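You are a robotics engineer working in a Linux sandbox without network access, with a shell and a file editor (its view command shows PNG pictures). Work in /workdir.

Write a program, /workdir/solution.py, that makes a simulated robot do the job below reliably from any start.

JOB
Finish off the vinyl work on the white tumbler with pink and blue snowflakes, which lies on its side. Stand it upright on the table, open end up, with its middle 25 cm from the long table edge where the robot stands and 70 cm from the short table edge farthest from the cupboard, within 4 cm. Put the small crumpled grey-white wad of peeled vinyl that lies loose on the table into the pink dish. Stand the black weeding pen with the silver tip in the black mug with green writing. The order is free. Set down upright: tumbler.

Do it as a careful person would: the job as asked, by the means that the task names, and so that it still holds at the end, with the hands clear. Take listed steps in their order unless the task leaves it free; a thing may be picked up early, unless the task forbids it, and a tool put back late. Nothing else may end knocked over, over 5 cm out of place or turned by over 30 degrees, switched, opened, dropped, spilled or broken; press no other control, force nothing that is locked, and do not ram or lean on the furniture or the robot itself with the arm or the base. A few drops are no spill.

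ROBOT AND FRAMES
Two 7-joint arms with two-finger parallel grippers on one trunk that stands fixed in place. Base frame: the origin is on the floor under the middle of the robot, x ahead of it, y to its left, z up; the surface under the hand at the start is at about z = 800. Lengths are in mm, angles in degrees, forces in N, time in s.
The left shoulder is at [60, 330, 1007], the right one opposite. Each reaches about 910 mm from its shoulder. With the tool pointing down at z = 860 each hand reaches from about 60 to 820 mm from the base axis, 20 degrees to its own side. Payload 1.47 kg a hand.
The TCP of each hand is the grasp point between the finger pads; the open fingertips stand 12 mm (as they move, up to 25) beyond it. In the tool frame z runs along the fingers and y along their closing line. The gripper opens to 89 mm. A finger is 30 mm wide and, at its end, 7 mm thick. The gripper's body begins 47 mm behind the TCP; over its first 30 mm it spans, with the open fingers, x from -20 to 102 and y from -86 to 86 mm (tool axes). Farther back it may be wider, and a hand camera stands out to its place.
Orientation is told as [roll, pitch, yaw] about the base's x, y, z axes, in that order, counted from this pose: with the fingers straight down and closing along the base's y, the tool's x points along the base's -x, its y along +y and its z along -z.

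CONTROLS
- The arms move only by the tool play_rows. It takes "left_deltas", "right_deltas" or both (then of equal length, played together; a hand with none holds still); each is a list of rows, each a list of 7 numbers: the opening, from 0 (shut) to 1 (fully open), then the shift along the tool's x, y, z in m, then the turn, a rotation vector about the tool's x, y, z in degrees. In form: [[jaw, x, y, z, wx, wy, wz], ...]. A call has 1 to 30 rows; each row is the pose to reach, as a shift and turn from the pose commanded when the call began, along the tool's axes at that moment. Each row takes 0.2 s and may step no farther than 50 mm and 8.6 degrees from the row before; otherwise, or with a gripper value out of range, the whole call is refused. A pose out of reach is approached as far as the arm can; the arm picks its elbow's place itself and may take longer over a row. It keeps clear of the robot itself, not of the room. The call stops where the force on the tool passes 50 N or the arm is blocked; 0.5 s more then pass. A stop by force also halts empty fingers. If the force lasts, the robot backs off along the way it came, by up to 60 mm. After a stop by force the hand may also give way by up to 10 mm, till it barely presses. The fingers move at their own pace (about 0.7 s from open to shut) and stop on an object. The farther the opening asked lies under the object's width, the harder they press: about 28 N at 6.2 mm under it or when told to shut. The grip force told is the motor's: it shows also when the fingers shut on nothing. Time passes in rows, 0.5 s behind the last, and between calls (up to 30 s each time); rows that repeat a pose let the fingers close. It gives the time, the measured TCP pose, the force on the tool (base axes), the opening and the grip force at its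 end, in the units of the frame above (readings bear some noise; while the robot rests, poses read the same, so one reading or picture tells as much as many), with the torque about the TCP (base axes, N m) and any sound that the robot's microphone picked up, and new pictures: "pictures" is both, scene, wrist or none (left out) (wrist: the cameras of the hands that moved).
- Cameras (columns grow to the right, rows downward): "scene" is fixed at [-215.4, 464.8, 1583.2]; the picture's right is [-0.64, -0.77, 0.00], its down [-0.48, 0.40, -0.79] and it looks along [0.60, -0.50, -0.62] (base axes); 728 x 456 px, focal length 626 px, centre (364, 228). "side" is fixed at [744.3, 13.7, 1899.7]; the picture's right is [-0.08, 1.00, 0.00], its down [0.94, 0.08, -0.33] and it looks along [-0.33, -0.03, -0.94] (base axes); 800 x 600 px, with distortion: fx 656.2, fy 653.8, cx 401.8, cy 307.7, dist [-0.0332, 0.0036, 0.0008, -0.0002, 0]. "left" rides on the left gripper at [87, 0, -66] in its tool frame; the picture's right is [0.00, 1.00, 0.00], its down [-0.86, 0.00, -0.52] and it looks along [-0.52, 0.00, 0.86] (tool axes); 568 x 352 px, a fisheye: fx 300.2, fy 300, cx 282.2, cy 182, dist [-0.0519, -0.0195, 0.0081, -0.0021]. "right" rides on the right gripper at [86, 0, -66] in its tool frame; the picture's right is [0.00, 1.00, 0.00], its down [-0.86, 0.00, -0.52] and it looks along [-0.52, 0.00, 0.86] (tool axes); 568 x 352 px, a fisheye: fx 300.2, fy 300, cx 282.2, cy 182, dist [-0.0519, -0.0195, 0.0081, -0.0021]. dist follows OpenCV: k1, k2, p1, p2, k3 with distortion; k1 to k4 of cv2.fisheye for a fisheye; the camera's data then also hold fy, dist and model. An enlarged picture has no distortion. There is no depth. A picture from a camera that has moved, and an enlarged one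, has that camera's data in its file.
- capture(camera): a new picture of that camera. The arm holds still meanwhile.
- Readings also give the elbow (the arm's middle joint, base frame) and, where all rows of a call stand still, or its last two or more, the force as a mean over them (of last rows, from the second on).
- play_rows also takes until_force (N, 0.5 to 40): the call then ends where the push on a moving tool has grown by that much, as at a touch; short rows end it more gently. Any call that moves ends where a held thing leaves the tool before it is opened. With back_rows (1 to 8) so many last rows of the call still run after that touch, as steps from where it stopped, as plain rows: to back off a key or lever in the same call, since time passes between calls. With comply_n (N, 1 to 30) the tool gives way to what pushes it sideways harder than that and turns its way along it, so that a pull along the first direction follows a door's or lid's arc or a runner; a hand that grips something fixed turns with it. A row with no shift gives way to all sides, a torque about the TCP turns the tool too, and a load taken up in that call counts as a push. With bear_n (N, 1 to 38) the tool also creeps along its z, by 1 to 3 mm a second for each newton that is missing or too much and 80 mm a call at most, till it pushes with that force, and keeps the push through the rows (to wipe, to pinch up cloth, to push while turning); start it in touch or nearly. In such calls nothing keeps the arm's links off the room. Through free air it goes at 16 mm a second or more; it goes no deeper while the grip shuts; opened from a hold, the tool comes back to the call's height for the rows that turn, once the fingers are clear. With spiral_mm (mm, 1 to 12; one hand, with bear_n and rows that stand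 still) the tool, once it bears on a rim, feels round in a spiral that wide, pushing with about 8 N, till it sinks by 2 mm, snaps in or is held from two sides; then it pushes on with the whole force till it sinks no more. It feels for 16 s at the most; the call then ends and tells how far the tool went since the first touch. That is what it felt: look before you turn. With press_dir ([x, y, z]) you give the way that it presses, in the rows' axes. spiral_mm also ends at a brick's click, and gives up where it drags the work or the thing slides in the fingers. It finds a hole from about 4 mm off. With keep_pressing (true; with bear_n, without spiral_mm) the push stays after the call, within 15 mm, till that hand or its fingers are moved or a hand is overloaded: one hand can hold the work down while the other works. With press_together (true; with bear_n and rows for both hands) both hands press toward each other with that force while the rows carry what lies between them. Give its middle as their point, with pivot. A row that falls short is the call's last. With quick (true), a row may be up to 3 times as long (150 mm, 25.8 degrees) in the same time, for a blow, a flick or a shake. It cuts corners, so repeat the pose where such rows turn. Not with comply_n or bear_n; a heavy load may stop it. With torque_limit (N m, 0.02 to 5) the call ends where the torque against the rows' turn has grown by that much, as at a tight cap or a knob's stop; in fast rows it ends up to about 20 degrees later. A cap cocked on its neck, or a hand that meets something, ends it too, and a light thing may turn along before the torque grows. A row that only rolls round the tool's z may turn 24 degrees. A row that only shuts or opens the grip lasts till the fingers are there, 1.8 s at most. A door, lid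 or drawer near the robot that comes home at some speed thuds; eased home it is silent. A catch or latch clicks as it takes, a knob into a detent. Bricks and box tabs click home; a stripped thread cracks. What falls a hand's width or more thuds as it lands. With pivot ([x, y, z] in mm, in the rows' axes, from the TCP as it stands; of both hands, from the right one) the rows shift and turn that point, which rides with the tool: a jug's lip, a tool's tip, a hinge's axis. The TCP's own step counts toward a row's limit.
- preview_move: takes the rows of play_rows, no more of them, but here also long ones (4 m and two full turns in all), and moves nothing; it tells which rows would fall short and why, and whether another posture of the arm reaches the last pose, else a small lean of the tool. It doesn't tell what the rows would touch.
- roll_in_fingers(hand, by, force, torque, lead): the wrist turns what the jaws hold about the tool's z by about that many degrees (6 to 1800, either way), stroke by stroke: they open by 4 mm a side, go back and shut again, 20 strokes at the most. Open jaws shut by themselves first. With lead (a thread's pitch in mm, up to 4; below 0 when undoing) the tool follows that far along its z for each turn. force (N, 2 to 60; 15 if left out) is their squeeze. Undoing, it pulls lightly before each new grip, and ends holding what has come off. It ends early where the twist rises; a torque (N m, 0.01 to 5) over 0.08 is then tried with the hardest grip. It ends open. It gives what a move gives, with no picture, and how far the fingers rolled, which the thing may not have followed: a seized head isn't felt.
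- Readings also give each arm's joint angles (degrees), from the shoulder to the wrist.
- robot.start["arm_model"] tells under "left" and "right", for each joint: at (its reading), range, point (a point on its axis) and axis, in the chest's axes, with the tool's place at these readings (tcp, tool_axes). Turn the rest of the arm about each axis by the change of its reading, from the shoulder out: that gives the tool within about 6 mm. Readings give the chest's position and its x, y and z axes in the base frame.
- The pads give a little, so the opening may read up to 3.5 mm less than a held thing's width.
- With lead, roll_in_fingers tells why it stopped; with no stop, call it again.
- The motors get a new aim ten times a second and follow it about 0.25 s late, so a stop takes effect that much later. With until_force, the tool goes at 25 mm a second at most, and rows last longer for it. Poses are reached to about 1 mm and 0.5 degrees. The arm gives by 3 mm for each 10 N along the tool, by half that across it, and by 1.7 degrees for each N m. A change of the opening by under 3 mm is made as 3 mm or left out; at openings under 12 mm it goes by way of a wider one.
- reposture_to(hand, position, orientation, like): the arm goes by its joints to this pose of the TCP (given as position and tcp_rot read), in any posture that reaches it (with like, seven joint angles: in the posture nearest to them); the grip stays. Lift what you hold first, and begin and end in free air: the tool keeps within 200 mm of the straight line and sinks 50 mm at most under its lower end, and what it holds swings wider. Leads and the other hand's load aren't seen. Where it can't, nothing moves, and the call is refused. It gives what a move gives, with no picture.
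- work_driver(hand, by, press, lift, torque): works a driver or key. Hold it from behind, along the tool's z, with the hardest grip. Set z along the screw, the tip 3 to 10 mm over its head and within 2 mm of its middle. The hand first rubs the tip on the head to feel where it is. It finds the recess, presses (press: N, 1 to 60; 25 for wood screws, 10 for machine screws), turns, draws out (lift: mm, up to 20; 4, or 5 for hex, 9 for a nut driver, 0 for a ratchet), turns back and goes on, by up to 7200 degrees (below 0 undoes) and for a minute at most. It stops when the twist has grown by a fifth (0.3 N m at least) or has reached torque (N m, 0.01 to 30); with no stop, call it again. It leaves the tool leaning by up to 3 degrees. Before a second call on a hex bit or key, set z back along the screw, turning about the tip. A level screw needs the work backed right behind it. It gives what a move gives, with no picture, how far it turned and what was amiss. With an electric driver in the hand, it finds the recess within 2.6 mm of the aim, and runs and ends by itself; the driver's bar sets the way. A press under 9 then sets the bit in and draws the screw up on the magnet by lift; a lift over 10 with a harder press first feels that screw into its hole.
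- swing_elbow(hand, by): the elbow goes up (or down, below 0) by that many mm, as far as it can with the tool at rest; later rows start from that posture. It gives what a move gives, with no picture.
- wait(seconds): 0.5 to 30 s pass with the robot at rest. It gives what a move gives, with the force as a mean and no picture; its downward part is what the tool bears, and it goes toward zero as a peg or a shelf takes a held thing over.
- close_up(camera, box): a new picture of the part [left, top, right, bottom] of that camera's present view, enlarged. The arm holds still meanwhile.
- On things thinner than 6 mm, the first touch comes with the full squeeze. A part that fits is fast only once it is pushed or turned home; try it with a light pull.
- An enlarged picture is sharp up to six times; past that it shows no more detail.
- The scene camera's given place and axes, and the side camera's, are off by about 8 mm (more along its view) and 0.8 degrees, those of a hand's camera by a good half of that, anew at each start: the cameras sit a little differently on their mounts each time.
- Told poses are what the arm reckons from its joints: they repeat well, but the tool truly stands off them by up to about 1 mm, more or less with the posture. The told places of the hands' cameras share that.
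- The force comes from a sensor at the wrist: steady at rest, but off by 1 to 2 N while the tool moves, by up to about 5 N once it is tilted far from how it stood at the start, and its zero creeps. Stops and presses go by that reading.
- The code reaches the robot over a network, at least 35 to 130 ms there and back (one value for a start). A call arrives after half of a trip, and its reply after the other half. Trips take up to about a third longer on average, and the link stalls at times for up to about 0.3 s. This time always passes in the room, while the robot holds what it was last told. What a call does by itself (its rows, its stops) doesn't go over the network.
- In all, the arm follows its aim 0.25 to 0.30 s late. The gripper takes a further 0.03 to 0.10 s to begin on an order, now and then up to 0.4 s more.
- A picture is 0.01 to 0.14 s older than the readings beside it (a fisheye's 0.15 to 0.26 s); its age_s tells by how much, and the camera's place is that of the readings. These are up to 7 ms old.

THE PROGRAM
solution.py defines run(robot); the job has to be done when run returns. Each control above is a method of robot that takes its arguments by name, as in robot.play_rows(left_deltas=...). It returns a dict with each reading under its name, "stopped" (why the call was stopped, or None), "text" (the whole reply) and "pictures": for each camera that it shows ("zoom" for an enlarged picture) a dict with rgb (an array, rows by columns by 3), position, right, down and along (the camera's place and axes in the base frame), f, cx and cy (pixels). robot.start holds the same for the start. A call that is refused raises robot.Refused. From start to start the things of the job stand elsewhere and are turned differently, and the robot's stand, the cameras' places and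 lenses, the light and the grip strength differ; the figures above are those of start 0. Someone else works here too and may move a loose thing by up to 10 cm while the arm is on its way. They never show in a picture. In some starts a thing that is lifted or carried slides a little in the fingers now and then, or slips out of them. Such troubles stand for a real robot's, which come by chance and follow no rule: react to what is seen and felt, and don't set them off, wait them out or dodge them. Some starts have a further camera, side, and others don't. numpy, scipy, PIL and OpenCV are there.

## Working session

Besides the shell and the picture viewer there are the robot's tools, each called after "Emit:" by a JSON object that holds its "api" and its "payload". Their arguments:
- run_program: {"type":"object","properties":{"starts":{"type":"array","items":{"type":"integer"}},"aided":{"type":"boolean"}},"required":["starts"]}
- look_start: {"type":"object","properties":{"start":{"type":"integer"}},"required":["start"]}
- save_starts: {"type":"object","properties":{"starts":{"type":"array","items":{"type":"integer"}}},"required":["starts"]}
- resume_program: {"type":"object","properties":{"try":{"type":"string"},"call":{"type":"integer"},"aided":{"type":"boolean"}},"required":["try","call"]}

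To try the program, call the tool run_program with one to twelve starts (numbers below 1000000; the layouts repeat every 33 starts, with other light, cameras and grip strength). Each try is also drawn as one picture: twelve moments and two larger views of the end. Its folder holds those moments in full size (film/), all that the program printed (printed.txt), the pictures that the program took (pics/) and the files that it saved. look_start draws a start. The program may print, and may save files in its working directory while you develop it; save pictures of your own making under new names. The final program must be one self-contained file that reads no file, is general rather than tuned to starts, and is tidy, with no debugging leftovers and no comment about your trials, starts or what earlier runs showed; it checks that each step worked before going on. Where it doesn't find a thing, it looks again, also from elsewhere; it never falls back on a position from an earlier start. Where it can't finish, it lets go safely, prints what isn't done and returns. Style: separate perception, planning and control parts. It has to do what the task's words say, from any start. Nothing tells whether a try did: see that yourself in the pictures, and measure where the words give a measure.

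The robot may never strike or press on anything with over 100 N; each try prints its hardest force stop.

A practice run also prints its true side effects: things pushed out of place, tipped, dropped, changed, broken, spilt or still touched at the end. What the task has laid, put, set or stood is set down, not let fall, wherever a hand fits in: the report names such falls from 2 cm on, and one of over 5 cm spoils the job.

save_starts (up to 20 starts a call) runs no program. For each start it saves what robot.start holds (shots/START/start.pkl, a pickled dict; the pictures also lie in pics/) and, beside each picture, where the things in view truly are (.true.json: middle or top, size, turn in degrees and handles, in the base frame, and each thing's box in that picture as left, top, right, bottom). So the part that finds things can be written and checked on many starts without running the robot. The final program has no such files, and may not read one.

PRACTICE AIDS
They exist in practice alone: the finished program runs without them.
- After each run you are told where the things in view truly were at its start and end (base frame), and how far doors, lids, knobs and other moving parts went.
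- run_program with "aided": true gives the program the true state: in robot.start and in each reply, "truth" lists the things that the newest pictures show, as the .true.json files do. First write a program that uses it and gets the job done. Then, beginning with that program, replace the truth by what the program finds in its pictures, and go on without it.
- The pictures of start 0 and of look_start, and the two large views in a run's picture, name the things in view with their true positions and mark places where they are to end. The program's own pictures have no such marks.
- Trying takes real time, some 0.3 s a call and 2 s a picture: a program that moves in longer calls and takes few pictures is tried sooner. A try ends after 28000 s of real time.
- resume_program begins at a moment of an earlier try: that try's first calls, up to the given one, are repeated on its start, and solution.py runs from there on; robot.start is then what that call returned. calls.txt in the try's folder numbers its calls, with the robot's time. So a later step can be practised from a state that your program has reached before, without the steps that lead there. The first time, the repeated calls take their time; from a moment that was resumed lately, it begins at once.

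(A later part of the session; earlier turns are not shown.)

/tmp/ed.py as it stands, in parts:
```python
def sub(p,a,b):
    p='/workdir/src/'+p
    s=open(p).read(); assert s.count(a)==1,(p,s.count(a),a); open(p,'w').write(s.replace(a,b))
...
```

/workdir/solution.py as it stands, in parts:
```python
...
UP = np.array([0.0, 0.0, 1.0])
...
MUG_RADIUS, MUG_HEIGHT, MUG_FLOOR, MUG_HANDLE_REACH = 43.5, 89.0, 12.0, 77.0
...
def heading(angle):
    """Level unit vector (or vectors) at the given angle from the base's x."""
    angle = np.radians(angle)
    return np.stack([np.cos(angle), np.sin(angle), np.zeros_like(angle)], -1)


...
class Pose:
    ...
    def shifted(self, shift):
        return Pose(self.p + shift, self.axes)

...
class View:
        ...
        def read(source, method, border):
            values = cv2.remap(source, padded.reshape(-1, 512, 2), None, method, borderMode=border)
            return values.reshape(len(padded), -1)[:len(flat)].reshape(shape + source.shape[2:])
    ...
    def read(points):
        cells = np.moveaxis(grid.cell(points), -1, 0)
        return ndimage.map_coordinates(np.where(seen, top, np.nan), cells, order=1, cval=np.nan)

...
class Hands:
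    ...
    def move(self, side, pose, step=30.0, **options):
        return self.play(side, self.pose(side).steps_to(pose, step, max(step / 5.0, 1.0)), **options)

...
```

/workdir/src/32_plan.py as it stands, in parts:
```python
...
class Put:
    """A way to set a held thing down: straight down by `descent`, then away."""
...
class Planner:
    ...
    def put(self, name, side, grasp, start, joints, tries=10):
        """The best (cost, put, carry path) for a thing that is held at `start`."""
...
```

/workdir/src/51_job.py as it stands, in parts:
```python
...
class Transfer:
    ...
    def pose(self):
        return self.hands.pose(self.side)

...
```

```bash
cd /workdir && cat src/40_control.py src/50_observe.py
```

```text
# ---------------------------------------------------------------------------
# Control
# ---------------------------------------------------------------------------

class Setback(Exception):
    """A step did not work out."""


class Hands:
    """Turns poses into robot calls and keeps the newest readings."""

    ROWS_PER_CALL = 30
    JAW_STEP = 3.5

    def __init__(self, robot):
        self.robot = robot
        self.readings = dict(robot.start)
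        self.opening = {side: self.width(side) for side in SIDES}

    def note(self, reply):
        self.readings.update(reply)
        return reply

    def pose(self, side):
        return read_pose(self.readings, side)

    def joints(self, side):
        return np.array(self.readings[f"{side}_joint angles"], float)

    def width(self, side):
        return float(self.readings[f"{side}_grip_width"])

    def squeeze(self, side):
        return float(self.readings[f"{side}_finger_force"])

    def is_at(self, side, pose):
        return self.pose(side).distance_to(pose) < 5.0 and self.pose(side).angle_to(pose) < 3.0

    def rows(self, side, path):
        start = self.pose(side)
        jaw = float(np.clip(self.opening[side] / FULL_OPENING, 0.0, 1.0))
        rows = [[jaw, *(start.to_tool(pose.p) / 1000.0),
                 *(turn_between(start.axes, pose.axes) @ start.axes)] for pose in path]
        return {f"{side}_deltas": np.array(rows).tolist()}

    def play(self, side, path, **options):
        """Follows a dense path; gives the reason if the robot stopped on the way."""
        while path:
            start = self.pose(side)
            path = start.steps_to(path[0], 45.0, 8.0) + path[1:]
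            rows = list(itertools.takewhile(lambda pose: start.angle_to(pose) < 150.0,
                                            path[:self.ROWS_PER_CALL]))
            reply = self.note(self.robot.play_rows(**self.rows(side, rows), **options))
            if reply["stopped"]:
                return reply["stopped"]
            if self.pose(side).distance_to(rows[-1]) > 20.0:
                return "the arm fell short"
            path = path[len(rows):]
        return None

    def move(self, side, pose, step=30.0, **options):
        return self.play(side, self.pose(side).steps_to(pose, step, max(step / 5.0, 1.0)), **options)

    def can_play(self, side, path):
        """Asks the robot whether it would follow the path to its end."""
        stride = int(np.ceil(len(path) / self.ROWS_PER_CALL))
        try:
            reply = self.robot.preview_move(**self.rows(side, path[::-stride][::-1]))
        except self.robot.Refused:
            return True
        return "would fall short" not in reply["text"]

    def jump(self, side, pose, posture):
        angles = Rotation.from_matrix(pose.axes @ TOOL_DOWN).as_euler("xyz", degrees=True)
        try:
            reply = self.robot.reposture_to(hand=side, position=pose.p.tolist(),
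                                            orientation=angles.tolist(), like=posture.tolist())
        except self.robot.Refused as refusal:
            return str(refusal)
        return self.note(reply)["stopped"]

    def lower_to_touch(self, side, pose, force, margin, beyond, step):
        """Comes down on `pose`, slowly within the margin; gives how far over it the touch was."""
        stopped = (self.move(side, pose.shifted(margin * UP), 8.0, until_force=force + 3.0)
                   or self.move(side, pose.shifted(-beyond * UP), step, until_force=force))
        felt = stopped is not None and "force" in stopped
        return self.pose(side).p[2] - pose.p[2] if felt else None

    def grip(self, side, opening, rows=3):
        self.opening[side] = min(opening, FULL_OPENING)
        return self.play(side, [self.pose(side)] * rows)

    def close_on(self, side, width):
        """Closes step by step till the fingers meet something, then grips it."""
        opening = min(self.opening[side], width + 3 * self.JAW_STEP)
        while opening > max(width - 9.0, 6.0) and self.squeeze(side) < 5.0:
            opening -= self.JAW_STEP
            stopped = self.grip(side, opening, rows=1)
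            if stopped:
                return stopped
        return self.grip(side, self.width(side) + self.JAW_STEP) or self.grip(side, 0.0)

    def ease_open(self, side, opening):
        for _ in range(2):
            self.grip(side, self.width(side) + self.JAW_STEP)
        self.grip(side, max(opening, self.opening[side]))

    def picture(self, side):
        return self.note(self.robot.capture(camera=side))["pictures"][side]

    def enlarged(self, side, box):
        return self.note(self.robot.close_up(camera=side, box=box))["pictures"]["zoom"]


class Pilot:
    """Takes the empty hands from place to place."""

    def __init__(self, hands, planner):
        self.hands, self.planner = hands, planner

    def state(self, side):
        return dict(side=side, start=self.hands.pose(side), joints=self.hands.joints(side),
                    opening=self.hands.opening[side],
                    idle_joints=self.hands.joints(other_side(side)))

    def follow(self, side, leg):
        if isinstance(leg, tuple):
            return self.hands.jump(side, *leg) is None
        return self.hands.can_play(side, leg) and self.hands.play(side, leg) is None

    def travel(self, side, goal):
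        for attempt in range(3):
            if self.hands.is_at(side, goal):
                break
            if attempt == 2:
                escapes = itertools.islice(self.planner.escapes(**self.state(side)), 4)
                any(self.follow(side, path) for path in escapes)
            legs = self.planner.route(goal=goal, may_glide=attempt != 1, **self.state(side))
            all(self.follow(side, leg) for leg in legs or [])
        return self.hands.is_at(side, goal)

    def rest(self, side):
        return self.travel(side, self.planner.rest_pose(side))

    def send(self, side, goal):
        """Takes one hand to a goal, with the other out of its way."""
        return self.rest(other_side(side)) and self.travel(side, goal)


# ---------------------------------------------------------------------------
# The job: looking
# ---------------------------------------------------------------------------

FINDERS = {"tumbler": find_lying_tumbler, "dish": find_dish, "mug": find_mug,
           "pen": find_pen, "wad": find_wad}

# To look at a thing: the camera's distance, how far around it to enlarge, the tool's tilts.
FROM_ABOVE, ASLANT = (31, 15, 0, 45), (0, 62, -5)
CLOSE_LOOKS = {"tumbler": (330.0, 145.0, FROM_ABOVE), "dish": (300.0, 80.0, FROM_ABOVE),
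               "mug": (320.0, 105.0, ASLANT), "pen": (280.0, 90.0, FROM_ABOVE),
               "wad": (280.0, 47.0, FROM_ABOVE)}

# Places of the left camera (x, y, height over the table, yaw, tilt); the right one mirrors them.
SWEEPS = (((420, 240, 400, -90, 0), (490, 200, 410, 0, 0), (500, 220, 450, 0, 31),
           (700, 190, 420, 0, 31), (640, 520, 400, 15, 31), (330, 760, 400, 45, 31)),
          ((400, 180, 380, -30, 31), (600, 200, 380, -20, 10), (620, 380, 400, 0, 31),
           (450, 450, 380, 20, 10), (400, 800, 430, 50, 40)))


class Observer:
    """Moves the cameras and keeps the scene up to date."""

    def __init__(self, hands, pilot, planner, scene):
        self.hands, self.pilot, self.planner, self.scene = hands, pilot, planner, scene
        self.cameras = {side: Camera(side) for side in SIDES}
        self.sweeps = itertools.cycle(SWEEPS)
        self.table = Grid(REACH_LOW, REACH_HIGH, 2.0)

    def view(self, side, picture=None):
        picture = picture or self.hands.picture(side)
        return View(picture, self.cameras[side], self.hands.pose(side), self.hands.width(side))

    def view_from(self, side, pose):
        if not self.pilot.send(side, pose):
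            return None
        if self.hands.width(side) < FULL_OPENING - 5.0:
            self.hands.grip(side, FULL_OPENING)
        return self.view(side)

    def zoom(self, wide, point, reach):
        half = min(reach / wide.pixel_size(point), wide.height / 2)
        middle = np.clip(wide.pixels(point), half, np.subtract([wide.width, wide.height], half))
        box = [int(value) for value in (*(middle - half), *(middle + half))]
        return self.view(wide.camera.side, self.hands.enlarged(wide.camera.side, box))

    def views_of(self, target, distance, reach, looks):
        """Wide and enlarged views of a target, each pair from another place."""
        options = [(cost + 0.03 * self.hands.pose(side).distance_to(pose), side, pose)
                   for cost, side, pose in self.planner.viewpoints(target, distance, looks)]
        tried = []
        for _, side, pose in sorted(options, key=lambda option: option[0]):
            if len(tried) < 4 and all(hand != side or pose.angle_to(other) > 18.0
                                      for hand, other in tried):
                tried.append((side, pose))
                wide = self.view_from(side, pose)
                if wide:
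                    yield wide, self.zoom(wide, target, reach)

    def look_down(self, target, distance, reach, tilts=FROM_ABOVE, turn=0):
        def looks(outward):
            return [(0.1 * abs(swing - turn) + 3.0 * rank, outward + swing, tilt)
                    for swing in (0, -40, 40, -80, 80) for rank, tilt in enumerate(tilts)]
        for views in self.views_of(target, distance, reach, looks):
            return views
        raise Setback("no camera can be brought over the place")

    def sweep(self):
        """Views of the whole table, from other places than the last time."""
        views, stops = [self.view(side) for side in SIDES], next(self.sweeps)
        for side, sign in zip(SIDES, (1.0, -1.0)):
            for x, y, height, yaw, tilt in stops:
                axes = tool_axes(sign * yaw, tilt)
                place = np.array([x, sign * y, self.scene.table_z + height])
                views.append(self.view_from(side, Pose(place - axes @ CAMERA_PLACE, axes)))
        return [view for view in views if view]

    def survey(self):
        """Learns the cameras' mounts, the table and roughly where things are."""
        scene, views = self.scene, []
        for _ in SWEEPS:
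            views += self.sweep()
            for _ in range(2):
                scene.table_z = calibrate(views, self.cameras, scene.table_z)
            scene.long_edge, scene.short_edge = find_edges(views, scene.table_z)
            for name, finder in FINDERS.items():
                setattr(scene, name, finder(views, self.table, scene))
            if scene.short_edge and len(scene.things()) == len(FINDERS):
                break
        scene.clutter = Clutter(views, scene)

    def examine(self, name, guess):
        """Looks for a thing at and around a guess; gives the close view that fixed its place."""
        distance, reach, tilts = CLOSE_LOOKS[name]
        turns = [0, 80, -80]
        for _ in range(5):
            target = guess.centre + (MUG_HEIGHT / 2 * UP if name == "mug" else 0.0)
            try:
                wide, close = self.look_down(target, distance, reach, tilts, turns[0])
            except Setback:
                break
            found = FINDERS[name]([close], Grid.around(target, 1.3 * reach, reach / 90.0), self.scene)
            if found and level_distance(found.centre, target) < 0.3 * reach:
                setattr(self.scene, name, found)
                return close
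            around = Grid.around(target, 260.0, 1.5)
            found = found or FINDERS[name]([wide], around, self.scene)
            if name == "tumbler" and not found and self.sees_tumbler_standing(wide, around):
                return close
            if not found or level_distance(found.centre, target) < 0.3 * reach:
                turns.pop(0)
            guess = found or guess
            setattr(self.scene, name, guess)
            if not turns:
                break
        return None

    def locate(self, name):
        """Fixes a thing's place: where it was last seen or else anywhere on the table."""
        scene, guess = self.scene, getattr(self.scene, name)
        close = guess and self.examine(name, guess)
        for _ in SWEEPS:
            overview = [] if close else self.sweep()
            while not close and len(scene.look_alikes) < 3:
                guess = FINDERS[name](overview, self.table, scene)
                if guess is None:
                    break
                close = self.examine(name, guess)
                scene.look_alikes.append(guess)
            scene.look_alikes = []
        if not close:
            raise Setback(f"the {name} was not found")
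        return close

    def sees_tumbler_standing(self, view, grid):
        """Follows up a hint in a view by a look from straight above."""
        hint = find_standing_tumbler([view], grid, self.scene)
        if hint is None:
            return False
        self.scene.tumbler = hint
        top, _ = self.look_down(hint.at(hint.length), 250.0, 70.0)
        found = find_standing_tumbler([top], Grid.around(hint.foot, 100.0, 2.0), self.scene)
        self.scene.tumbler = found or hint
        return found is not None

    def tell_ends_apart(self):
        """Makes the lying tumbler's closed end its foot."""
        for tumbler in (self.scene.tumbler, self.scene.tumbler.reversed()):
            def looks(_, inward=bearing(tumbler.axis)):
                return [(abs(tilt - best) + 0.5 * abs(swing), inward + flip + swing, tilt)
                        for flip, best, tilts in ((0, 75, (85, 75, 68)), (180, -12, (-15, -8)))
                        for tilt in tilts for swing in (0, -20, 20, -35, 35)]
            for _, close in itertools.islice(self.views_of(tumbler.foot, 300.0, 60.0, looks), 2):
                is_open = foot_is_open(close, tumbler)
                if is_open is not None:
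                    tumbler = tumbler.reversed() if is_open else tumbler
                    self.scene.tumbler = Rod(tumbler.at(TUMBLER_WRAP - TUMBLER_LENGTH), tumbler.axis,
                                             TUMBLER_LENGTH, TUMBLER_RADIUS)
                    return
        raise Setback("the tumbler's open end can't be told from its bottom")

    def look_into_dish(self):
        """Gives the grey wads that lie in the dish."""
        pink, grey = dish_contents(self.locate("dish"), self.scene.dish)
        self.scene.dish.scraps = pink + grey
        return grey

    def prepare(self, name):
        """Finds a thing and the place where it is to go; gives the close view of the thing."""
        if name == "wad":
            self.look_into_dish()
        elif name == "pen":
            self.locate("mug")
        elif self.scene.short_edge is None:
            raise Setback("the table's edges were not found")
        close = self.locate(name)
        if name == "tumbler" and not self.scene.tumbler.stands:
            self.tell_ends_apart()
        return close

    def confirm(self, name, before, view):
        """Makes sure that a thing is still under the hand; gives a small correction of its place."""
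        thing = getattr(self.scene, name)
        if name == "tumbler":
            if shows_print(view, thing) if thing.stands else tumbler_is_unmoved(before, view, thing):
                return np.zeros(3)
        else:
            grid = (Grid.around(thing.centre, 32.0, 0.5) if name == "wad"
                    else Grid.around(thing.centre, 120.0, 1.0))
            found = FINDERS[name]([view], grid, self.scene)
            if found and level_distance(found.centre, thing.centre) < 12.0:
                shift = (found.centre - thing.centre) * [1, 1, 0]
                if name == "wad":
                    return shift
                if abs(found.axis @ thing.axis) > 0.99:
                    return shift - (shift @ thing.axis) * thing.axis
        raise Setback(f"the {name} is no longer where it was")

    def dish_has_moved(self, view):
        dish = self.scene.dish
        found = find_dish([view], Grid.around(dish.centre, 180.0, 1.5), self.scene)
        if found is None:
            raise Setback("the dish is no longer where it was")
        if level_distance(found.centre, dish.centre) < 6.0:
            return False
        self.scene.dish = dish.moved_to(found.centre)
        return True

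    def mug_is_unmoved(self, view):
        centre, sharpness = fit_rim([view], self.scene.mug.centre)
        return sharpness > 0.33 and level_distance(centre, self.scene.mug.centre) < 7.0

    def is_in_place(self, name):
        """Looks whether a thing is where the job wants it."""
        scene = self.scene
        if name == "wad":
            return bool(self.look_into_dish())
        if name == "pen":
            for _ in range(2):
                _, top = self.look_down(scene.mug.centre + MUG_HEIGHT * UP, 270.0, 70.0)
                if self.mug_is_unmoved(top):
                    return pen_is_in_mug(top, scene.mug)
                self.locate("mug")
            return False
        goal = scene.tumbler_goal()
        top, _ = self.look_down(goal + TUMBLER_LENGTH * UP, 250.0, 70.0)
        found = find_standing_tumbler([top], Grid.around(goal, 100.0, 2.0), scene)
        scene.tumbler = found or scene.tumbler
        return found is not None and level_distance(found.foot, goal) < GOAL_TOLERANCE - 10.0
```

```bash
cd /workdir && cat src/51_job.py; cat exp/rel.py
```

```text
# ---------------------------------------------------------------------------
# The job: doing
# ---------------------------------------------------------------------------

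STEPS = {"wad": "put the wad of vinyl into the pink dish",
         "pen": "stand the weeding pen in the black mug",
         "tumbler": "stand the tumbler upright at its place"}
HELD_WIDTHS = {"wad": (5.0, 27.0), "pen": (9.5, 16.0), "tumbler": (68.0, 79.0)}


class Transfer:
    """One try to take a thing and set it down at its place."""

    def __init__(self, job, name):
        self.hands, self.pilot, self.planner = job.hands, job.pilot, job.planner
        self.observer, self.scene, self.name = job.observer, job.scene, name
        self.side = self.grasp = self.gripped_view = None
        self.trail = []

    @property
    def pose(self):
        return self.hands.pose(self.side)

    @property
    def thing(self):
        return self.grasp.held.in_base(self.pose)

    def view(self):
        return self.observer.view(self.side)

    def state(self):
        return dict(name=self.name, side=self.side, grasp=self.grasp, start=self.pose,
                    joints=self.hands.joints(self.side))

    def pinches(self):
        """Whether anything at all is between the shut fingers."""
        if self.hands.opening[self.side] > 0.0:
            return False
        if self.hands.squeeze(self.side) < 15.0:
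            self.hands.grip(self.side, 0.0)
        return self.hands.width(self.side) > 2.0

    def holds(self):
        low, high = HELD_WIDTHS[self.name]
        return self.pinches() and low < self.hands.width(self.side) < high

    def passed(self, path):
        """The part of a path up to where the hand is."""
        pose = self.pose
        return path[:1 + np.argmin([pose.distance_to(each) + pose.angle_to(each) for each in path])]

    def run(self):
        before = self.observer.prepare(self.name)
        self.side, self.grasp = self.planner.pick(self.name)
        if self.grasp is None:
            raise Setback(f"no hand can take the {self.name} where it is")
        self.planner.failed.append((self.side, self.grasp.pose))
        self.hands.opening[self.side] = self.grasp.opening
        if not self.pilot.send(self.side, self.grasp.hover):
            raise Setback(f"the hand did not get to the {self.name}")
        try:
            self.take(before)
            self.planner.failed.pop()
            self.carry(densely(self.pose, [self.pose.shifted(30.0 * UP)], 10.0))
            {"wad": self.put_wad, "pen": self.put_pen, "tumbler": self.put_tumbler}[self.name]()
        except Exception:
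            self.let_go()
            raise

    def take(self, before):
        hands, side, grasp = self.hands, self.side, self.grasp
        hands.grip(side, grasp.opening)
        over = self.view()
        grasp.pose = grasp.pose.shifted(self.observer.confirm(self.name, before, over))
        hands.move(side, grasp.hover)
        if self.name == "tumbler":
            if (hands.move(side, grasp.pose, 8.0, until_force=6.0)
                    or not tumbler_is_unmoved(over, self.view(), self.scene.tumbler)):
                raise Setback("the tumbler did not come between the fingers")
        else:
            height = hands.lower_to_touch(side, grasp.pose, 2.0, margin=5.0, beyond=9.0, step=0.6)
            if height is None or height > 4.5:
                raise Setback(f"the fingers did not get down beside the {self.name}")
            hands.move(side, self.pose.shifted(1.6 * UP))
        if hands.close_on(side, grasp.width) or not self.holds():
            hands.opening[side] = grasp.opening
            raise Setback(f"the fingers did not close on the {self.name}")
        self.trail = [self.pose]
        if self.name == "tumbler":
            grasp.held = self.scene.tumbler.in_tool(self.pose).centred()
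            self.gripped_view = self.view()

    def carry(self, path):
        """Follows a path with the thing; tells whether the hand got to its end."""
        stopped = self.hands.play(self.side, path)
        self.trail += self.passed(path)
        self.check_hold()
        if stopped and "held thing" not in stopped:
            raise Setback(f"the way with the {self.name} was blocked")
        return not stopped

    def check_hold(self):
        if not self.holds():
            raise Setback(f"the {self.name} slipped out of the fingers")

    def carry_to_place(self):
        """Carries the thing to over its place; gives the set-down from there."""
        for _ in range(5):
            _, put, path = self.planner.put(**self.state())
            if put is None:
                break
            self.planner.failed.append((self.side, put.pose))
            if self.hands.can_play(self.side, path + densely(put.hover, [put.pose] + put.retreat)):
                arrived = self.carry(path)
                self.planner.failed.pop()
                if arrived:
                    return put
        raise Setback(f"there is no way to the place of the {self.name}")

    def set_down(self, put, force, beyond, highest):
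        """Lowers the thing till it is borne, lets it go and takes the hand away."""
        height = self.hands.lower_to_touch(self.side, put.pose, force, 14.0, beyond, step=1.0)
        self.check_hold()
        if height is None and not beyond and self.hands.is_at(self.side, put.pose):
            height = 0.0
        if height is None or height > highest:
            raise Setback(f"the {self.name} did not come down at its place")
        if self.grasp.interim:
            setattr(self.scene, self.name, self.thing)
        else:
            self.scene.put_in_place(self.name, self.thing)
        self.hands.ease_open(self.side, put.opening)
        offset = self.pose.p - put.pose.p
        away = [pose.shifted(offset) for pose in put.retreat]
        self.hands.play(self.side, densely(self.pose, away, 15.0))

    def put_wad(self):
        put = self.carry_to_place()
        if self.observer.dish_has_moved(self.view()):
            put = self.carry_to_place()
        self.set_down(put, force=3.0, beyond=0.0, highest=16.0)

    def put_pen(self):
        if not self.grasp.interim:
            error = pen_end_error(self.view(), self.thing)
            if error is not None and abs(error) > 12.0:
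                raise Setback("the pen has shifted in the fingers")
        self.set_down(self.carry_to_place(), force=3.0, beyond=7.0, highest=45.0)

    def put_tumbler(self):
        put, gripped = self.carry_to_place(), self.grasp.held
        held = tumbler_in_hand(self.gripped_view, self.view(), gripped)
        if held and np.linalg.norm(held.foot - gripped.foot) > 10.0:
            self.grasp.held = held
            put = self.carry_to_place()
        self.set_down(put, force=4.0, beyond=13.0, highest=45.0)

    def lay_back(self):
        """Feels its way back with the thing to where it lay."""
        rest = self.trail[0]
        for rise in (0.0, 40.0):
            way = [pose.shifted(rise * UP) for pose in self.passed(self.trail)[::-1]
                   if pose.distance_to(rest) > 45.0]
            stopped = self.hands.play(self.side, way, until_force=12.0)
            if not self.pinches():
                return
            if not stopped:
                break
        self.hands.lower_to_touch(self.side, rest, 3.0, margin=14.0, beyond=5.0, step=1.0)
        self.hands.ease_open(self.side, self.grasp.opening)

    def let_go(self):
        """Frees the fingers without dropping anything, and takes the hand away."""
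        hands, side, grasp = self.hands, self.side, self.grasp
        if self.trail:
            if self.pinches():
                self.lay_back()
            lying = self.thing.lying_on(self.scene.table_z)
            setattr(self.scene, self.name, Wad(lying.centre) if self.name == "wad" else lying)
        if hands.opening[side] > 0.0 and self.pose.distance_to(grasp.pose) <= grasp.standoff + 15.0:
            hands.grip(side, hands.opening[side])
            hands.move(side, grasp.hover, 15.0)
        else:
            hands.move(side, self.pose.shifted(130.0 * UP), 15.0)


class Job:
    ROUNDS, TRIES = 3, 3

    def __init__(self, robot):
        self.scene = Scene()
        self.hands = Hands(robot)
        self.planner = Planner(robot.start, self.scene)
        self.pilot = Pilot(self.hands, self.planner)
        self.observer = Observer(self.hands, self.pilot, self.planner, self.scene)
        self.troubles = (Setback, robot.Refused)
        self.handled, self.done, self.doubted = set(), set(), set()

    def check(self, name):
        self.doubted.discard(name)
        self.done.discard(name)
        try:
            if self.observer.is_in_place(name):
                self.scene.put_in_place(name, getattr(self.scene, name))
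                self.done.add(name)
        except self.troubles as trouble:
            print(f"Could not check the {name}: {trouble}")

    def attempt(self, name):
        transfer = Transfer(self, name)
        try:
            transfer.run()
        except self.troubles as trouble:
            print(f"Setback: {trouble}")
            if transfer.trail:
                self.doubted |= self.done
        if transfer.trail:
            self.handled.add(name)
        if name in self.handled:
            self.check(name)

    def work(self):
        self.observer.survey()
        for _ in range(self.ROUNDS):
            for name, _ in itertools.product(STEPS, range(self.TRIES)):
                if name not in self.done:
                    self.attempt(name)
            for name in sorted(self.doubted):
                self.check(name)

    def finish(self):
        for side in SIDES:
            self.pilot.rest(side)
        for name in STEPS:
            print(f"{'Done' if name in self.done else 'NOT done'}: {STEPS[name]}")


def run(robot):
    job = Job(robot)
    try:
        job.work()
    finally:
        job.finish()


def run(robot):
    h=Hands(robot); side='left' if 9<h.width('left')<16 else 'right'; h.opening[side]=0.
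    def show(tag):
        t=[t for t in h.readings['truth'] if t['name']=='weeding pen']; m=[t for t in h.readings['truth'] if t['name']=='steel mug']
        print(tag,h.readings[side+'_ft_force'],h.width(side),t and (t[0]['centre'],t[0]['tilt'],t[0]['foot_top_z']),m and m[0]['centre'])
    h.grip(side,0.); show('touch')
    f=heading(bearing(h.pose(side).axes[:,2]))
    h.move(side,h.pose(side).shifted(0.7*UP)); show('up')
    for k in range(5): h.move(side,h.pose(side).shifted(2*f),1.); show('side')
    for _ in range(2): h.grip(side,h.width(side)+3.5); show('ease')
    h.grip(side,32.); show('open')
    h.move(side,h.pose(side).backed(45.),15.); show('back')
    h.move(side,h.pose(side).shifted(90*UP),15.); show('up')
```

```bash
cd /workdir && cat src/32_plan.py
```

```text
# ---------------------------------------------------------------------------
# Planning: grasps, set-downs and the ways between them
# ---------------------------------------------------------------------------

@dataclass
class Grasp:
    """A way to take a thing; `held` is the thing in the tool's frame.

    An interim grasp serves only to shift the thing to where it can be taken properly.
    """
    cost: float
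    pose: Pose
    held: Rod
    opening: float
    width: float
    standoff: float
    interim: bool = False

    @property
    def hover(self):
        return self.pose.backed(self.standoff)


@dataclass
class Put:
    """A way to set a held thing down: straight down by `descent`, then away."""
    cost: float
    pose: Pose
    opening: float
    descent: float
    retreat: list

    @property
    def hover(self):
        return self.pose.shifted(self.descent * UP)


def pinch_pose(point, axes, width, floor, gap):
    """The pose whose lowest fingertip edge ends `gap` over the floor, at `point`."""
    slope = axes[2, 0]
    corner = np.array([-np.clip(slope * 30.0, -8.0, 8.0), 0.0, fingertip_reach(width)])
    drop = abs(slope) * (15.0 - abs(corner[0]))
    return Pose(at_height(point, floor + gap + drop) - axes @ corner, axes)


def righted_axes(held, axis, facing):
    """Tool axes that give a held rod this axis, with the fingers toward `facing`."""
    def frame(first, toward):
        second = unit(toward - (toward @ first) * first)
        return np.column_stack([first, second, np.cross(first, second)])
    return frame(axis, heading(facing)) @ frame(held.axis, UP).T


def wad_grasps(scene):
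    centre = scene.wad.centre
    ball = Rod(centre - UP * WAD_HEIGHT / 2, UP, WAD_HEIGHT, WAD_HEIGHT / 2)
    ways = ((0, 0.0), (10, 0.0), (-10, 0.0), (20, 0.0), (0, 9.0), (0, -9.0))
    for yaw, (tilt, aside), opening in itertools.product(range(-180, 180, 15), ways, (38, 28)):
        point = centre + aside * heading(yaw)
        pose = pinch_pose(point, tool_axes(yaw, tilt), 16.0, scene.table_z, 1.5)
        cost = 1.5 * abs(tilt) + 3.0 * abs(aside) + 0.03 * abs(yaw) + 1.5 * (38 - opening)
        yield Grasp(cost, pose, ball.in_tool(pose), opening, 16.0, 65.0)


def wad_puts(scene, grasp):
    dish, held = scene.dish, grasp.held
    spots = [dish.centre] + [dish.centre + 13.0 * heading(a) for a in range(0, 360, 30)]
    spot = max(spots, key=lambda spot: min(
        [level_distance(spot, scrap.centre) for scrap in dish.scraps] + [40.0]))
    taken_tilt = np.degrees(np.arcsin(grasp.pose.axes[2, 0]))
    for yaw, tilt in itertools.product(range(-180, 180, 15), (0, 10, -10, 20, 30)):
        axes = tool_axes(yaw, tilt)
        pose = pinch_pose(spot, axes, grasp.width, scene.table_z + DISH_FLOOR, 3.0)
        pose = pose.shifted((spot - pose.to_base(held.centre)) * [1, 1, 0])
        cost = 0.7 * abs(tilt - taken_tilt) + 0.4 * abs(tilt)
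        yield Put(cost, pose, grasp.width + 11.0, 38.0, [pose.shifted(80.0 * UP)])


def pen_grasps(scene):
    """Near the rear end and with the camera toward it, so that it is on top in the end."""
    pen = scene.pen
    proper = [(6.0 - lean + (36 - opening) + 0.5 * abs(reach - 102.0), reach, 0, lean, opening, False)
              for lean, opening, reach in itertools.product((6, 0), (36, 26), (102.0, 110.0, 94.0))]
    interim = [(250.0 + abs(lean), reach, flip, lean, 26, True) for lean, flip, reach
               in itertools.product((0, 20, -20, 35, -35), (0, 180), (75.0, 42.0, 108.0))]
    for cost, reach, flip, lean, opening, is_interim in proper + interim:
        axes = tool_axes(bearing(pen.axis) + flip, -lean)
        pose = pinch_pose(pen.at(reach), axes, 2 * PEN_RADIUS, scene.table_z, 1.2)
        if scene.inside_table(pen.at(reach)) > 6.0:
            yield Grasp(cost, pose, pen.in_tool(pose), opening, 2 * PEN_RADIUS, 65.0, is_interim)


def pen_lay_downs(scene, grasp):
    """Flat on the table again, in the open before the robot."""
    others = scene.things(without="pen") + [scene.clutter] * (scene.clutter is not None)
    puts = []
    for x, y, turn in itertools.product(range(300, 501, 40), range(-240, 241, 40), (0, 60, -60)):
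        axes = turn_about(UP, turn) @ grasp.pose.axes
        pose = Pose(at_height((x, y), scene.table_z + PEN_RADIUS) - axes @ grasp.held.centre, axes)
        points = grasp.held.in_base(pose).spheres()[:, :3]
        gap = min([scene.inside_table(points).min() + 40.0]
                  + [thing.distance(points).min() for thing in others])
        cost = 2.0 * max(0.0, 90.0 - gap) + 0.1 * pose.distance_to(grasp.pose) + 0.2 * abs(y)
        puts.append(Put(cost, pose, grasp.opening, 30.0, [pose.backed(grasp.standoff)]))
    return sorted(puts, key=lambda put: put.cost)[:12]


def pen_puts(scene, grasp):
    """Tip down, and leaning almost against the mug's rim."""
    floor = scene.mug.centre + MUG_FLOOR * UP
    for facing, lean in itertools.product(range(-180, 180, 15), (18, 26, 10)):
        axis = UP * np.cos(np.radians(lean)) + heading(facing) * np.sin(np.radians(lean))
        axes = righted_axes(grasp.held, axis, facing)
        rim_offset = (MUG_HEIGHT - MUG_FLOOR) * np.tan(np.radians(lean))
        tip = floor + heading(facing) * (31.0 - rim_offset)
        pose = Pose(tip - axes @ grasp.held.foot, axes)
        back = pose.backed(45.0)
        yield Put(1.5 * abs(lean - 18), pose, 32.0, MUG_HEIGHT + 22.0, [back, back.shifted(90.0 * UP)])


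def tumbler_grasps(scene):
    """Across the middle and with the camera toward the mouth."""
    tumbler = scene.tumbler
    if tumbler.stands:
        ways = [(0.0, 115.0, tool_axes(yaw, 80.0)) for yaw in range(-180, 180, 15)]
    else:
        ways = [(0.7 * (5 - lean), reach, tool_axes(bearing(tumbler.axis), -lean))
                for lean, reach in itertools.product((5, 0, -10), (110.0, 125.0, 95.0))]
    for cost, reach, axes in ways:
        pose = Pose(tumbler.at(reach), axes).backed(5.0)
        yield Grasp(cost + 0.8 * abs(reach - 110.0), pose, tumbler.in_tool(pose), FULL_OPENING,
                    2 * TUMBLER_RADIUS, 85.0)


def tumbler_puts(scene, grasp):
    goal = scene.tumbler_goal()
    others = scene.things(without="tumbler")

    def crowding(spot):
        gaps = [thing.distance(spot + 20.0 * UP) - TUMBLER_RADIUS for thing in others]
        return 3.0 * max(0.0, 15.0 - min(gaps, default=1e3)) + level_distance(spot, goal)
    spots = [goal + r * heading(a) for r in (0.0, 12.0, 24.0) for a in range(0, 360, 30)]
    spot = min(spots, key=crowding)
    for facing in range(-180, 180, 15):
        axes = righted_axes(grasp.held, UP, facing)
        pose = Pose(spot - axes @ grasp.held.foot, axes)
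        back = pose.backed(85.0)
        yield Put(0.0, pose, FULL_OPENING, 30.0, [back, back.shifted(110.0 * UP)])


GRASPS = {"wad": wad_grasps, "pen": pen_grasps, "tumbler": tumbler_grasps}
PUTS = {"wad": wad_puts, "pen": pen_puts, "tumbler": tumbler_puts}
TURN_COSTS = {"wad": 0.04, "pen": 0.08, "tumbler": 0.15}


def aimed(axes, target, distance):
    """The pose with these axes whose camera looks at the target from a distance."""
    along = axes @ turn_about([0, 1, 0], -CAMERA_TILT) @ UP
    return Pose(target - distance * along - axes @ CAMERA_PLACE, axes)


def densely(start, poses, length=40.0, angle=7.5):
    path = [start]
    for pose in poses:
        path += path[-1].steps_to(pose, length, angle)
    return path[1:]


class Planner:
    """Chooses among the candidates, given where both arms now stand."""

    TRAVEL_HEIGHT = 295.0  # of the hand's lowest part over the table

    def __init__(self, start, scene):
        self.arms = {side: Arm(start, side) for side in SIDES}
        self.scene = scene
        self.failed = []  # (side, pose) of grasps and set-downs that came to nothing
        self.rest = {side: self.arms[side].posture(self.rest_pose(side)) for side in SIDES}

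    def rest_pose(self, side):
        outward = 1.0 if side == "left" else -1.0
        return Pose(np.array([340.0, 600.0 * outward, NOMINAL_TABLE_Z + 340.0]),
                    tool_axes(35.0 * outward, 15.0))

    def room(self, side, without=None, idle_joints=None):
        """The room for one hand; the other arm rests unless its joints are given."""
        arm = self.arms[other_side(side)]
        joints = self.rest[other_side(side)] if idle_joints is None else idle_joints
        hand = placed(hand_spheres(FULL_OPENING), [arm.forward(joints)[0]])
        idle = np.vstack([arm.spheres(joints), hand[hand[:, 3] > 10.0]])
        return Room(self.scene, self.arms, idle, without)

    def path_cost(self, side, room, joints, path, spheres, least=3.0):
        """Cost of a dense path and the posture at its end."""
        cost = room.cost(placed(spheres, path), least)
        arm = self.arms[side]
        postures = arm.follow(joints, path) if np.isfinite(cost) else None
        if postures is None:
            return np.inf, None
        links = np.vstack([arm.spheres(posture)[:3] for posture in postures[::2]])
        tight = max(0.0, 25.0 - min(arm.room(posture) for posture in postures))
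        return cost + 0.5 * room.cost(links, -25.0) + 1.5 * tight, postures[-1]

    def carry_path(self, start, held, put, height):
        """From `start` to over the set-down, with the held thing's underside at a height."""
        def raised(pose):
            lacking = self.scene.table_z + height - held.in_base(pose).lowest
            return pose.shifted(max(0.0, lacking) * UP)
        lifted = raised(start)
        across = [raised(pose) for pose in lifted.steps_to(put.hover, 30.0, 6.0)]
        return densely(start, [lifted] + across + [put.hover])

    def put(self, name, side, grasp, start, joints, tries=10):
        """The best (cost, put, carry path) for a thing that is held at `start`."""
        room = self.room(side, without=name)
        loaded = np.vstack([hand_spheres(grasp.width), grasp.held.spheres()])
        ranked = []
        for put in (pen_lay_downs if grasp.interim else PUTS[name])(self.scene, grasp):
            away = densely(put.pose, put.retreat, 25.0)
            cost = (put.cost + TURN_COSTS[name] * start.angle_to(put.pose) + self.misgiving(side, put.pose)
                    + room.cost(placed(hand_spheres(put.opening), [put.pose] + away), 1.0))
            if np.isfinite(cost) and self.arms[side].may_reach(put.pose):
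                ranked.append((cost, put, away))
        ranked.sort(key=lambda entry: entry[0])
        best = (np.inf, None, None)
        for cost, put, away in ranked:
            if cost >= best[0] or (tries <= 0 and best[1]):
                break
            tries -= 1
            for height in (30.0, 45.0, 70.0, 115.0):
                path = self.carry_path(start, grasp.held, put, height)
                aloft = [pose for pose in path if grasp.held.in_base(pose).lowest
                         > self.scene.table_z + 15.0] or path[-1:]
                if room.gap(placed(loaded, aloft)) < (12.0 if height < 100.0 else 3.0):
                    continue
                whole = path + densely(put.hover, [put.pose]) + away
                extra, _ = self.path_cost(side, room, joints, whole, hand_spheres(grasp.width), 1.0)
                if cost + extra < best[0]:
                    best = (cost + extra, put, path)
                break
        return best

    def pick(self, name, tries=5):
        """The best (side, grasp) after which the thing can also be set down."""
        ranked = []
        for side in SIDES:
            room = self.room(side, without=name)
            for grasp in GRASPS[name](self.scene):
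                if not self.arms[side].may_reach(grasp.hover):
                    continue
                way = densely(grasp.hover, [grasp.pose], 20.0)
                cost = (grasp.cost + self.misgiving(side, grasp.pose)
                        + room.cost(placed(hand_spheres(grasp.opening), way)))
                if np.isfinite(cost):
                    ranked.append((cost, side, grasp, room, way))
        ranked.sort(key=lambda entry: entry[0])
        best, left = (np.inf, None, None), dict.fromkeys(SIDES, tries)
        for cost, side, grasp, room, way in ranked:
            if cost >= best[0] or left[side] <= (0 if best[1] else -3 * tries):
                continue
            posture = self.arms[side].posture(grasp.hover)
            if posture is None:
                continue
            extra, posture = self.path_cost(side, room, posture, way, hand_spheres(grasp.opening))
            if posture is None:
                continue
            left[side] -= 1
            cost += extra + self.put(name, side, grasp, grasp.pose, posture, tries=4)[0]
            if cost < best[0]:
                best = (cost, side, grasp)
        return best[1:]

    def misgiving(self, side, pose):
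        """Cost of working close in front of the other shoulder, or as has failed before."""
        shoulder = self.arms[other_side(side)].shoulder
        failures = sum(hand == side and pose.distance_to(other) < 25.0 and pose.angle_to(other) < 40.0
                       for hand, other in self.failed)
        return 0.25 * max(0.0, 380.0 - level_distance(pose.p, shoulder)) + 60.0 * failures

    def high_pose(self, side, pose):
        """A pose with the same axes, within easy reach and over all on the table."""
        shoulder = self.arms[side].shoulder
        wrist = pose.backed(245.0).p
        offset = (wrist - shoulder) * [1, 1, 0]
        distance = np.linalg.norm(offset)
        shift = unit(offset) * (np.clip(distance, 280.0, 430.0) - distance)
        spheres = placed(hand_spheres(FULL_OPENING), [pose])
        lowest = (spheres[:, 2] - spheres[:, 3]).min()
        return pose.shifted(shift + max(0.0, self.scene.table_z + self.TRAVEL_HEIGHT - lowest) * UP)

    def escapes(self, side, start, joints, opening, idle_joints):
        """Short paths that take the empty hand out of a tight place, best first."""
        room, spheres = self.room(side, idle_joints=idle_joints), hand_spheres(opening)
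        least = min(10.0, room.gap(placed(spheres, [start])) - 3.0)
        upright = tool_axes(bearing(start.axes[:, 0] + start.axes[:, 2]), 25.0)
        outward = unit((start.p - self.arms[side].shoulder) * [1, 1, 0])
        ends = [Pose(start.p + rise * UP + reach * outward, axes)
                for axes in (upright, start.axes) for rise in (110.0, 50.0)
                for reach in (0.0, 80.0, -80.0)]
        for end in ends:
            path = densely(start, [end])
            if room.gap(placed(spheres, path)) >= least and self.arms[side].follow(joints, path):
                yield path

    def route(self, side, start, joints, goal, opening, idle_joints, may_glide):
        """Legs that take the empty hand to `goal`: dense paths or (pose, posture) jumps."""
        arm = self.arms[side]
        room = self.room(side, idle_joints=idle_joints)
        spheres = hand_spheres(opening)
        least = min(15.0, room.gap(placed(spheres, [start, goal])) - 3.0)
        wanted = arm.posture(goal)
        if wanted is None:
            return None

        def ending(posture, path):
            if not np.isfinite(room.cost(placed(spheres, path), least)):
                return None
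            postures = arm.follow(posture, path)
            return postures and postures[-1]

        def ways(low):
            high = self.high_pose(side, low)
            return [[low.shifted(rise * UP), high] for rise in (120.0, 60.0, 0.0)]

        ends = room.cost(placed(spheres, [start, goal]), least)
        over = [start.shifted(90.0 * UP), goal.shifted(90.0 * UP)]
        glides = ([], over, [self.high_pose(side, start), self.high_pose(side, goal)])
        for via in glides if may_glide else ():
            path = densely(start, via + [goal])
            if room.cost(placed(spheres, path), least) <= ends + 10.0:
                posture = ending(joints, path)
                if posture is not None and np.abs(posture - wanted).max() < 25.0:
                    return [path]
        entry = self.high_pose(side, goal)
        posture = arm.posture(entry)
        if posture is None:
            return None
        ups = (densely(start, way) for way in ways(start))
        downs = (densely(entry, [way[0], goal]) for way in ways(goal))
        up = next((path for path in ups if ending(joints, path) is not None), None)
        down = next((path for path in downs if ending(posture, path) is not None), None)
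        return up and down and [up, (entry, posture), down]

    def viewpoints(self, target, distance, looks):
        """Reachable (cost, side, pose) that aim a hand's camera at `target`.

        `looks(outward)` gives the (cost, yaw, tilt) to try for an arm that reaches that way.
        """
        for side, arm in self.arms.items():
            room = self.room(side)
            for cost, yaw, tilt in looks(bearing(target - arm.shoulder)):
                pose = aimed(tool_axes(yaw, tilt), target, distance)
                cost += room.cost(placed(hand_spheres(FULL_OPENING), [pose]), 20.0)
                posture = arm.posture(pose) if np.isfinite(cost) else None
                if posture is not None:
                    cost += (room.cost(arm.spheres(posture)[:3], 0.0) + self.misgiving(side, pose)
                             + max(0.0, 25.0 - arm.room(posture)))
                    if np.isfinite(cost):
                        yield cost, side, pose
```

```bash
cd /workdir && cat dev/ed.py && python3 - <<'E'
exec(open('dev/ed.py').read())
sub('src/32_plan.py','''    """A way to set a held thing down: straight down by `descent`, then away."""
    cost: float
    pose: Pose
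    opening: float
    descent: float
    retreat: list
''','''    """A way to set a held thing down: straight down by `descent`, over by `nestle`, then away."""
    cost: float
    pose: Pose
    opening: float
    descent: float
    retreat: list
    nestle: np.ndarray = None
''')
sub('src/32_plan.py','''    """Tip down, and leaning almost against the mug's rim."""''','''    """Tip down and leaning; once on the floor it is brought over against the mug's rim."""''')
sub('src/32_plan.py','''        yield Put(1.5 * abs(lean - 18), pose, 32.0, MUG_HEIGHT + 22.0, [back, back.shifted(90.0 * UP)])
''','''        yield Put(1.5 * abs(lean - 18), pose, 32.0, MUG_HEIGHT + 22.0,
                  [back, back.shifted(90.0 * UP)], nestle=7.0 * heading(facing) + 0.7 * UP)
''')
sub('src/51_job.py','''        if self.grasp.interim:
            setattr(self.scene, self.name, self.thing)
''','''        if put.nestle is not None:
            self.hands.move(self.side, self.pose.shifted(put.nestle), 1.5, until_force=5.0)
        if self.grasp.interim:
            setattr(self.scene, self.name, self.thing)
''')
E
cat src/*.py exp/spy.py > solution.py; python3 -c "import solution"; cat exp/spy.py; cat dev/sum.py
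```

```text
def sub(p,a,b):
    p='/workdir/src/'+p
    s=open(p).read(); assert s.count(a)==1,(p,s.count(a),a); open(p,'w').write(s.replace(a,b))
def between(p,a,b,new):
    p='/workdir/src/'+p
    s=open(p).read(); i=s.index(a); j=s.index(b,i) if b else len(s); open(p,'w').write(s[:i]+new+s[j:])


# ---- dev logging ----
import pickle, time, sys, traceback
np.set_printoptions(precision=1,suppress=True,linewidth=200)
LOGF=open('trace.txt','w'); LOG=[]; TR=[None]; T0=time.time()
def say(*a): print(*a,file=LOGF,flush=True)
NAMES={'wad':'vinyl wad','pen':'weeding pen','tumbler':'snowflake tumbler','dish':'scrap dish','mug':'steel mug'}
class Spy:
    def __init__(s,r): s.r=r; s.start=r.start; s.Refused=r.Refused; s.n=0; s.truth=[]
    def __getattr__(s,n):
        def f(**k):
            s.n+=1
            try: o=getattr(s.r,n)(**k)
            except s.Refused as e: say('  #',s.n,n,'REFUSED',str(e)[:200]); raise
            s.truth=o.get('truth',s.truth)
            if n in('play_rows','reposture_to'):
                h=k.get('hand') or ('left' if 'left_deltas' in k else 'right')
                say('  #',s.n,o['t'],n[:4],h[0],len(k.get(h+'_deltas',[])),o[h+'_position'],'F',o[h+'_ft_force'],'w',o[h+'_grip_width'],o[h+'_finger_force'],(o['stopped'] or '')[:90],*[l for l in o['text'].split('\n') if not l.startswith(('left','right','chest','t:','truth','stop'))])
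                t=TR[0]
                if t and t.trail and t.side==h and 'truth' in o and t.hands.opening[h]==0:
                    P=read_pose(o,h); T=[x for x in o['truth'] if x['name']==NAMES[t.name]]
                    if T: x=min(T,key=lambda x:np.linalg.norm(P.p-x['centre'])); say('     IN',t.name,P.to_tool(x['centre']),'tilt',x['tilt'],'z',x['foot_top_z'][0])
            if n=='preview_move' and 'every row' not in o['text']: say('  #',s.n,'preview',o['text'][:260])
            return o
        return f
def brief(x):
    if isinstance(x,Rod): return f'Rod{x.centre} b{bearing(x.axis):.0f} z{x.axis[2]:.2f}'
    if isinstance(x,Mug): return f'Mug{x.centre} h{x.handle}'
    if isinstance(x,(Wad,Dish)): return f'{x.centre}'
    if isinstance(x,Pose): return f'P{x.p} x{bearing(x.axes[:,0]):.0f} z{bearing(x.axes[:,2]):.0f} t{np.degrees(np.arccos(-x.axes[2,2])):.0f}'
    if isinstance(x,(Grasp,Put)): return f'{type(x).__name__} {brief(x.pose)} o{x.opening}'
    if isinstance(x,(float,np.floating)): return f'{x:.3g}'
    if isinstance(x,np.ndarray): return str(x) if x.size<13 else '..'
    if isinstance(x,(tuple,list)): return '('+' '.join(map(brief,x))+')' if len(x)<7 and not any(isinstance(e,list) and len(e)>4 for e in x) else '('+' '.join(brief(e) for e in x if not isinstance(e,list))[:150]+')' if isinstance(x,tuple) else f'[{len(x)}]'
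    if isinstance(x,(View,Grid,Scene)): return ''
    return str(x)[:40]
def logged(fn,name,args=False):
    def g(*a,**k):
        t=time.time(); G=globals().get(name,fn); r=fn(*a,**k); info=getattr(G,'info','')
        say(name,*([brief(x) for x in a if isinstance(x,(str,Pose))] if args else []),'->',brief(r),brief(info),f'{time.time()-t:.1f}s' if time.time()-t>1 else ''); return r
    return g
for n in('calibrate','find_edges','find_dish','find_mug','find_pen','find_wad','find_lying_tumbler','find_standing_tumbler','foot_is_open','dish_contents','tumbler_is_unmoved','tumbler_in_hand','pen_end_error','pen_is_in_mug','shows_print'):
    globals()[n]=logged(globals()[n],n)
for k in FINDERS: FINDERS[k]=globals()[FINDERS[k].__name__]
for c,ns in((Planner,('pick',)),(Observer,('confirm','mug_is_unmoved','is_in_place')),(Hands,('lower_to_touch',)),(Transfer,('carry_to_place',))):
    for n in ns: setattr(c,n,logged(getattr(c,n),n,True))
_travel=Pilot.travel
def travel(s,side,goal):
    r=_travel(s,side,goal)
    if not r: say('TRAVEL FAILED',side,brief(goal))
    return r
Pilot.travel=travel
_route=Planner.route
def route(s,**k):
    r=_route(s,**k)
    if not r: say('NO ROUTE',k['side'],brief(k['start']),brief(k['goal']))
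    return r
Planner.route=route
_view=Observer.view
def view(s,side,picture=None):
    f=sys._getframe(1); names=[]
    while f and f.f_code.co_name not in('attempt','work'): names.append(f.f_code.co_name); nm=f.f_locals.get('name'); names+=[nm] if isinstance(nm,str) and nm not in names else []; f=f.f_back
    tag='/'.join(n for n in names[::-1] if n not in('view','view_from','views_of','look_down','<listcomp>','g','run','trun','locate'))
    picture=picture or s.hands.picture(side)
    LOG.append(dict(tag=tag,cam=side,pic=picture,st={k:v for k,v in s.hands.readings.items() if k not in('pictures','text')}))
    T=[t for t in s.hands.robot.truth if t['name'] in NAMES.values()]
    say('VIEW',len(LOG)-1,side,tag,*([f"{t['name'][-4:]}{[int(v) for v in t['centre']]}{int(t['yaw'])}/{t['tilt']}".replace(' ','') for t in T] if 'sweep' not in tag and 'zoom' not in tag else []))
    return _view(s,side,picture)
Observer.view=view
_trun=Transfer.run
def trun(s):
    TR[0]=s; say('=====',s.name)
    try: _trun(s)
    except Exception as e: say('SETBACK',repr(e)); raise
Transfer.run=trun
def run(robot):
    job=Job(Spy(robot))
    try: job.work()
    finally:
        pickle.dump(LOG,open('log.pkl','wb'))
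        pickle.dump(({s:(c.mount,c.tint) for s,c in job.observer.cameras.items()},job.scene.table_z,(job.scene.long_edge,job.scene.short_edge)),open('cal.pkl','wb'))
        job.finish(); say('real',time.time()-T0)
import sys,re,glob
for d in sorted(sum((glob.glob('/workdir/runs/'+p) for p in sys.argv[1:]),[]),key=lambda d:(d.split('/')[-1][:3],int(d.split('start')[-1]))):
    L=open(d+'/trace.txt').read().split('\n'); k=next(i for i,l in enumerate(L) if l.startswith('====='))
    g=lambda p,LL=L:[l for l in LL if re.search(p,l)]
    inf=lambda l:re.sub(r' [\d.]+s$','',l.strip())
    w=g('^find_wad',L[:k])[-1]
    sw=len(g('^VIEW.*sweep',L[k:])); none=[l.split()[0][5:] for l in g('^find_(wad|pen|mug|dish|lying).* None',L[k:])]
    touch=[l.split('->')[1].split()[0] for l in g('^lower_to_touch')]
    F=max(max(abs(float(x)) for x in re.search(r'F \[(.*?)\]',l).group(1).split(',')) for l in g(r' F \['))
    odd=[l.strip()[:110] for l in g('NO ROUTE|TRAVEL FAILED|REFUSED|preview|passed its limit|blocked|fell short|False')]
    print(d.split('/')[-1],'z',g('^calibrate')[-1].split()[2],inf(w)[12:],'sweepviews',sw,'none',none,'touch',' '.join(touch),'F',F,'real',g('^real')[0][5:8] if g('^real') else '?')
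    for l in odd[:6]: print('     ',l)Traceback (most recent call last):
  File "<stdin>", line 2, in <module>
  File "<string>", line 3, in sub
FileNotFoundError: [Errno 2] No such file or directory: '/workdir/src/src/32_plan.py'
```

```bash
cd /workdir && python3 - <<'E'
exec(open('dev/ed.py').read())
sub('32_plan.py','''    """A way to set a held thing down: straight down by `descent`, then away."""
    cost: float
    pose: Pose
    opening: float
    descent: float
    retreat: list
''','''    """A way to set a held thing down: straight down by `descent`, over by `nestle`, then away."""
    cost: float
    pose: Pose
    opening: float
    descent: float
    retreat: list
    nestle: np.ndarray = None
''')
sub('32_plan.py','''    """Tip down, and leaning almost against the mug's rim."""''','''    """Tip down and leaning; once on the floor it is brought over against the mug's rim."""''')
sub('32_plan.py','''        yield Put(1.5 * abs(lean - 18), pose, 32.0, MUG_HEIGHT + 22.0, [back, back.shifted(90.0 * UP)])
''','''        yield Put(1.5 * abs(lean - 18), pose, 32.0, MUG_HEIGHT + 22.0,
                  [back, back.shifted(90.0 * UP)], nestle=7.0 * heading(facing) + 0.7 * UP)
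''')
sub('51_job.py','''        if self.grasp.interim:
            setattr(self.scene, self.name, self.thing)
''','''        if put.nestle is not None:
            self.hands.move(self.side, self.pose.shifted(put.nestle), 1.5, until_force=5.0)
        if self.grasp.interim:
            setattr(self.scene, self.name, self.thing)
''')
E
cat src/*.py exp/spy.py > solution.py; python3 -c "import solution"; grep -c nestle solution.py
```

```text
5
```

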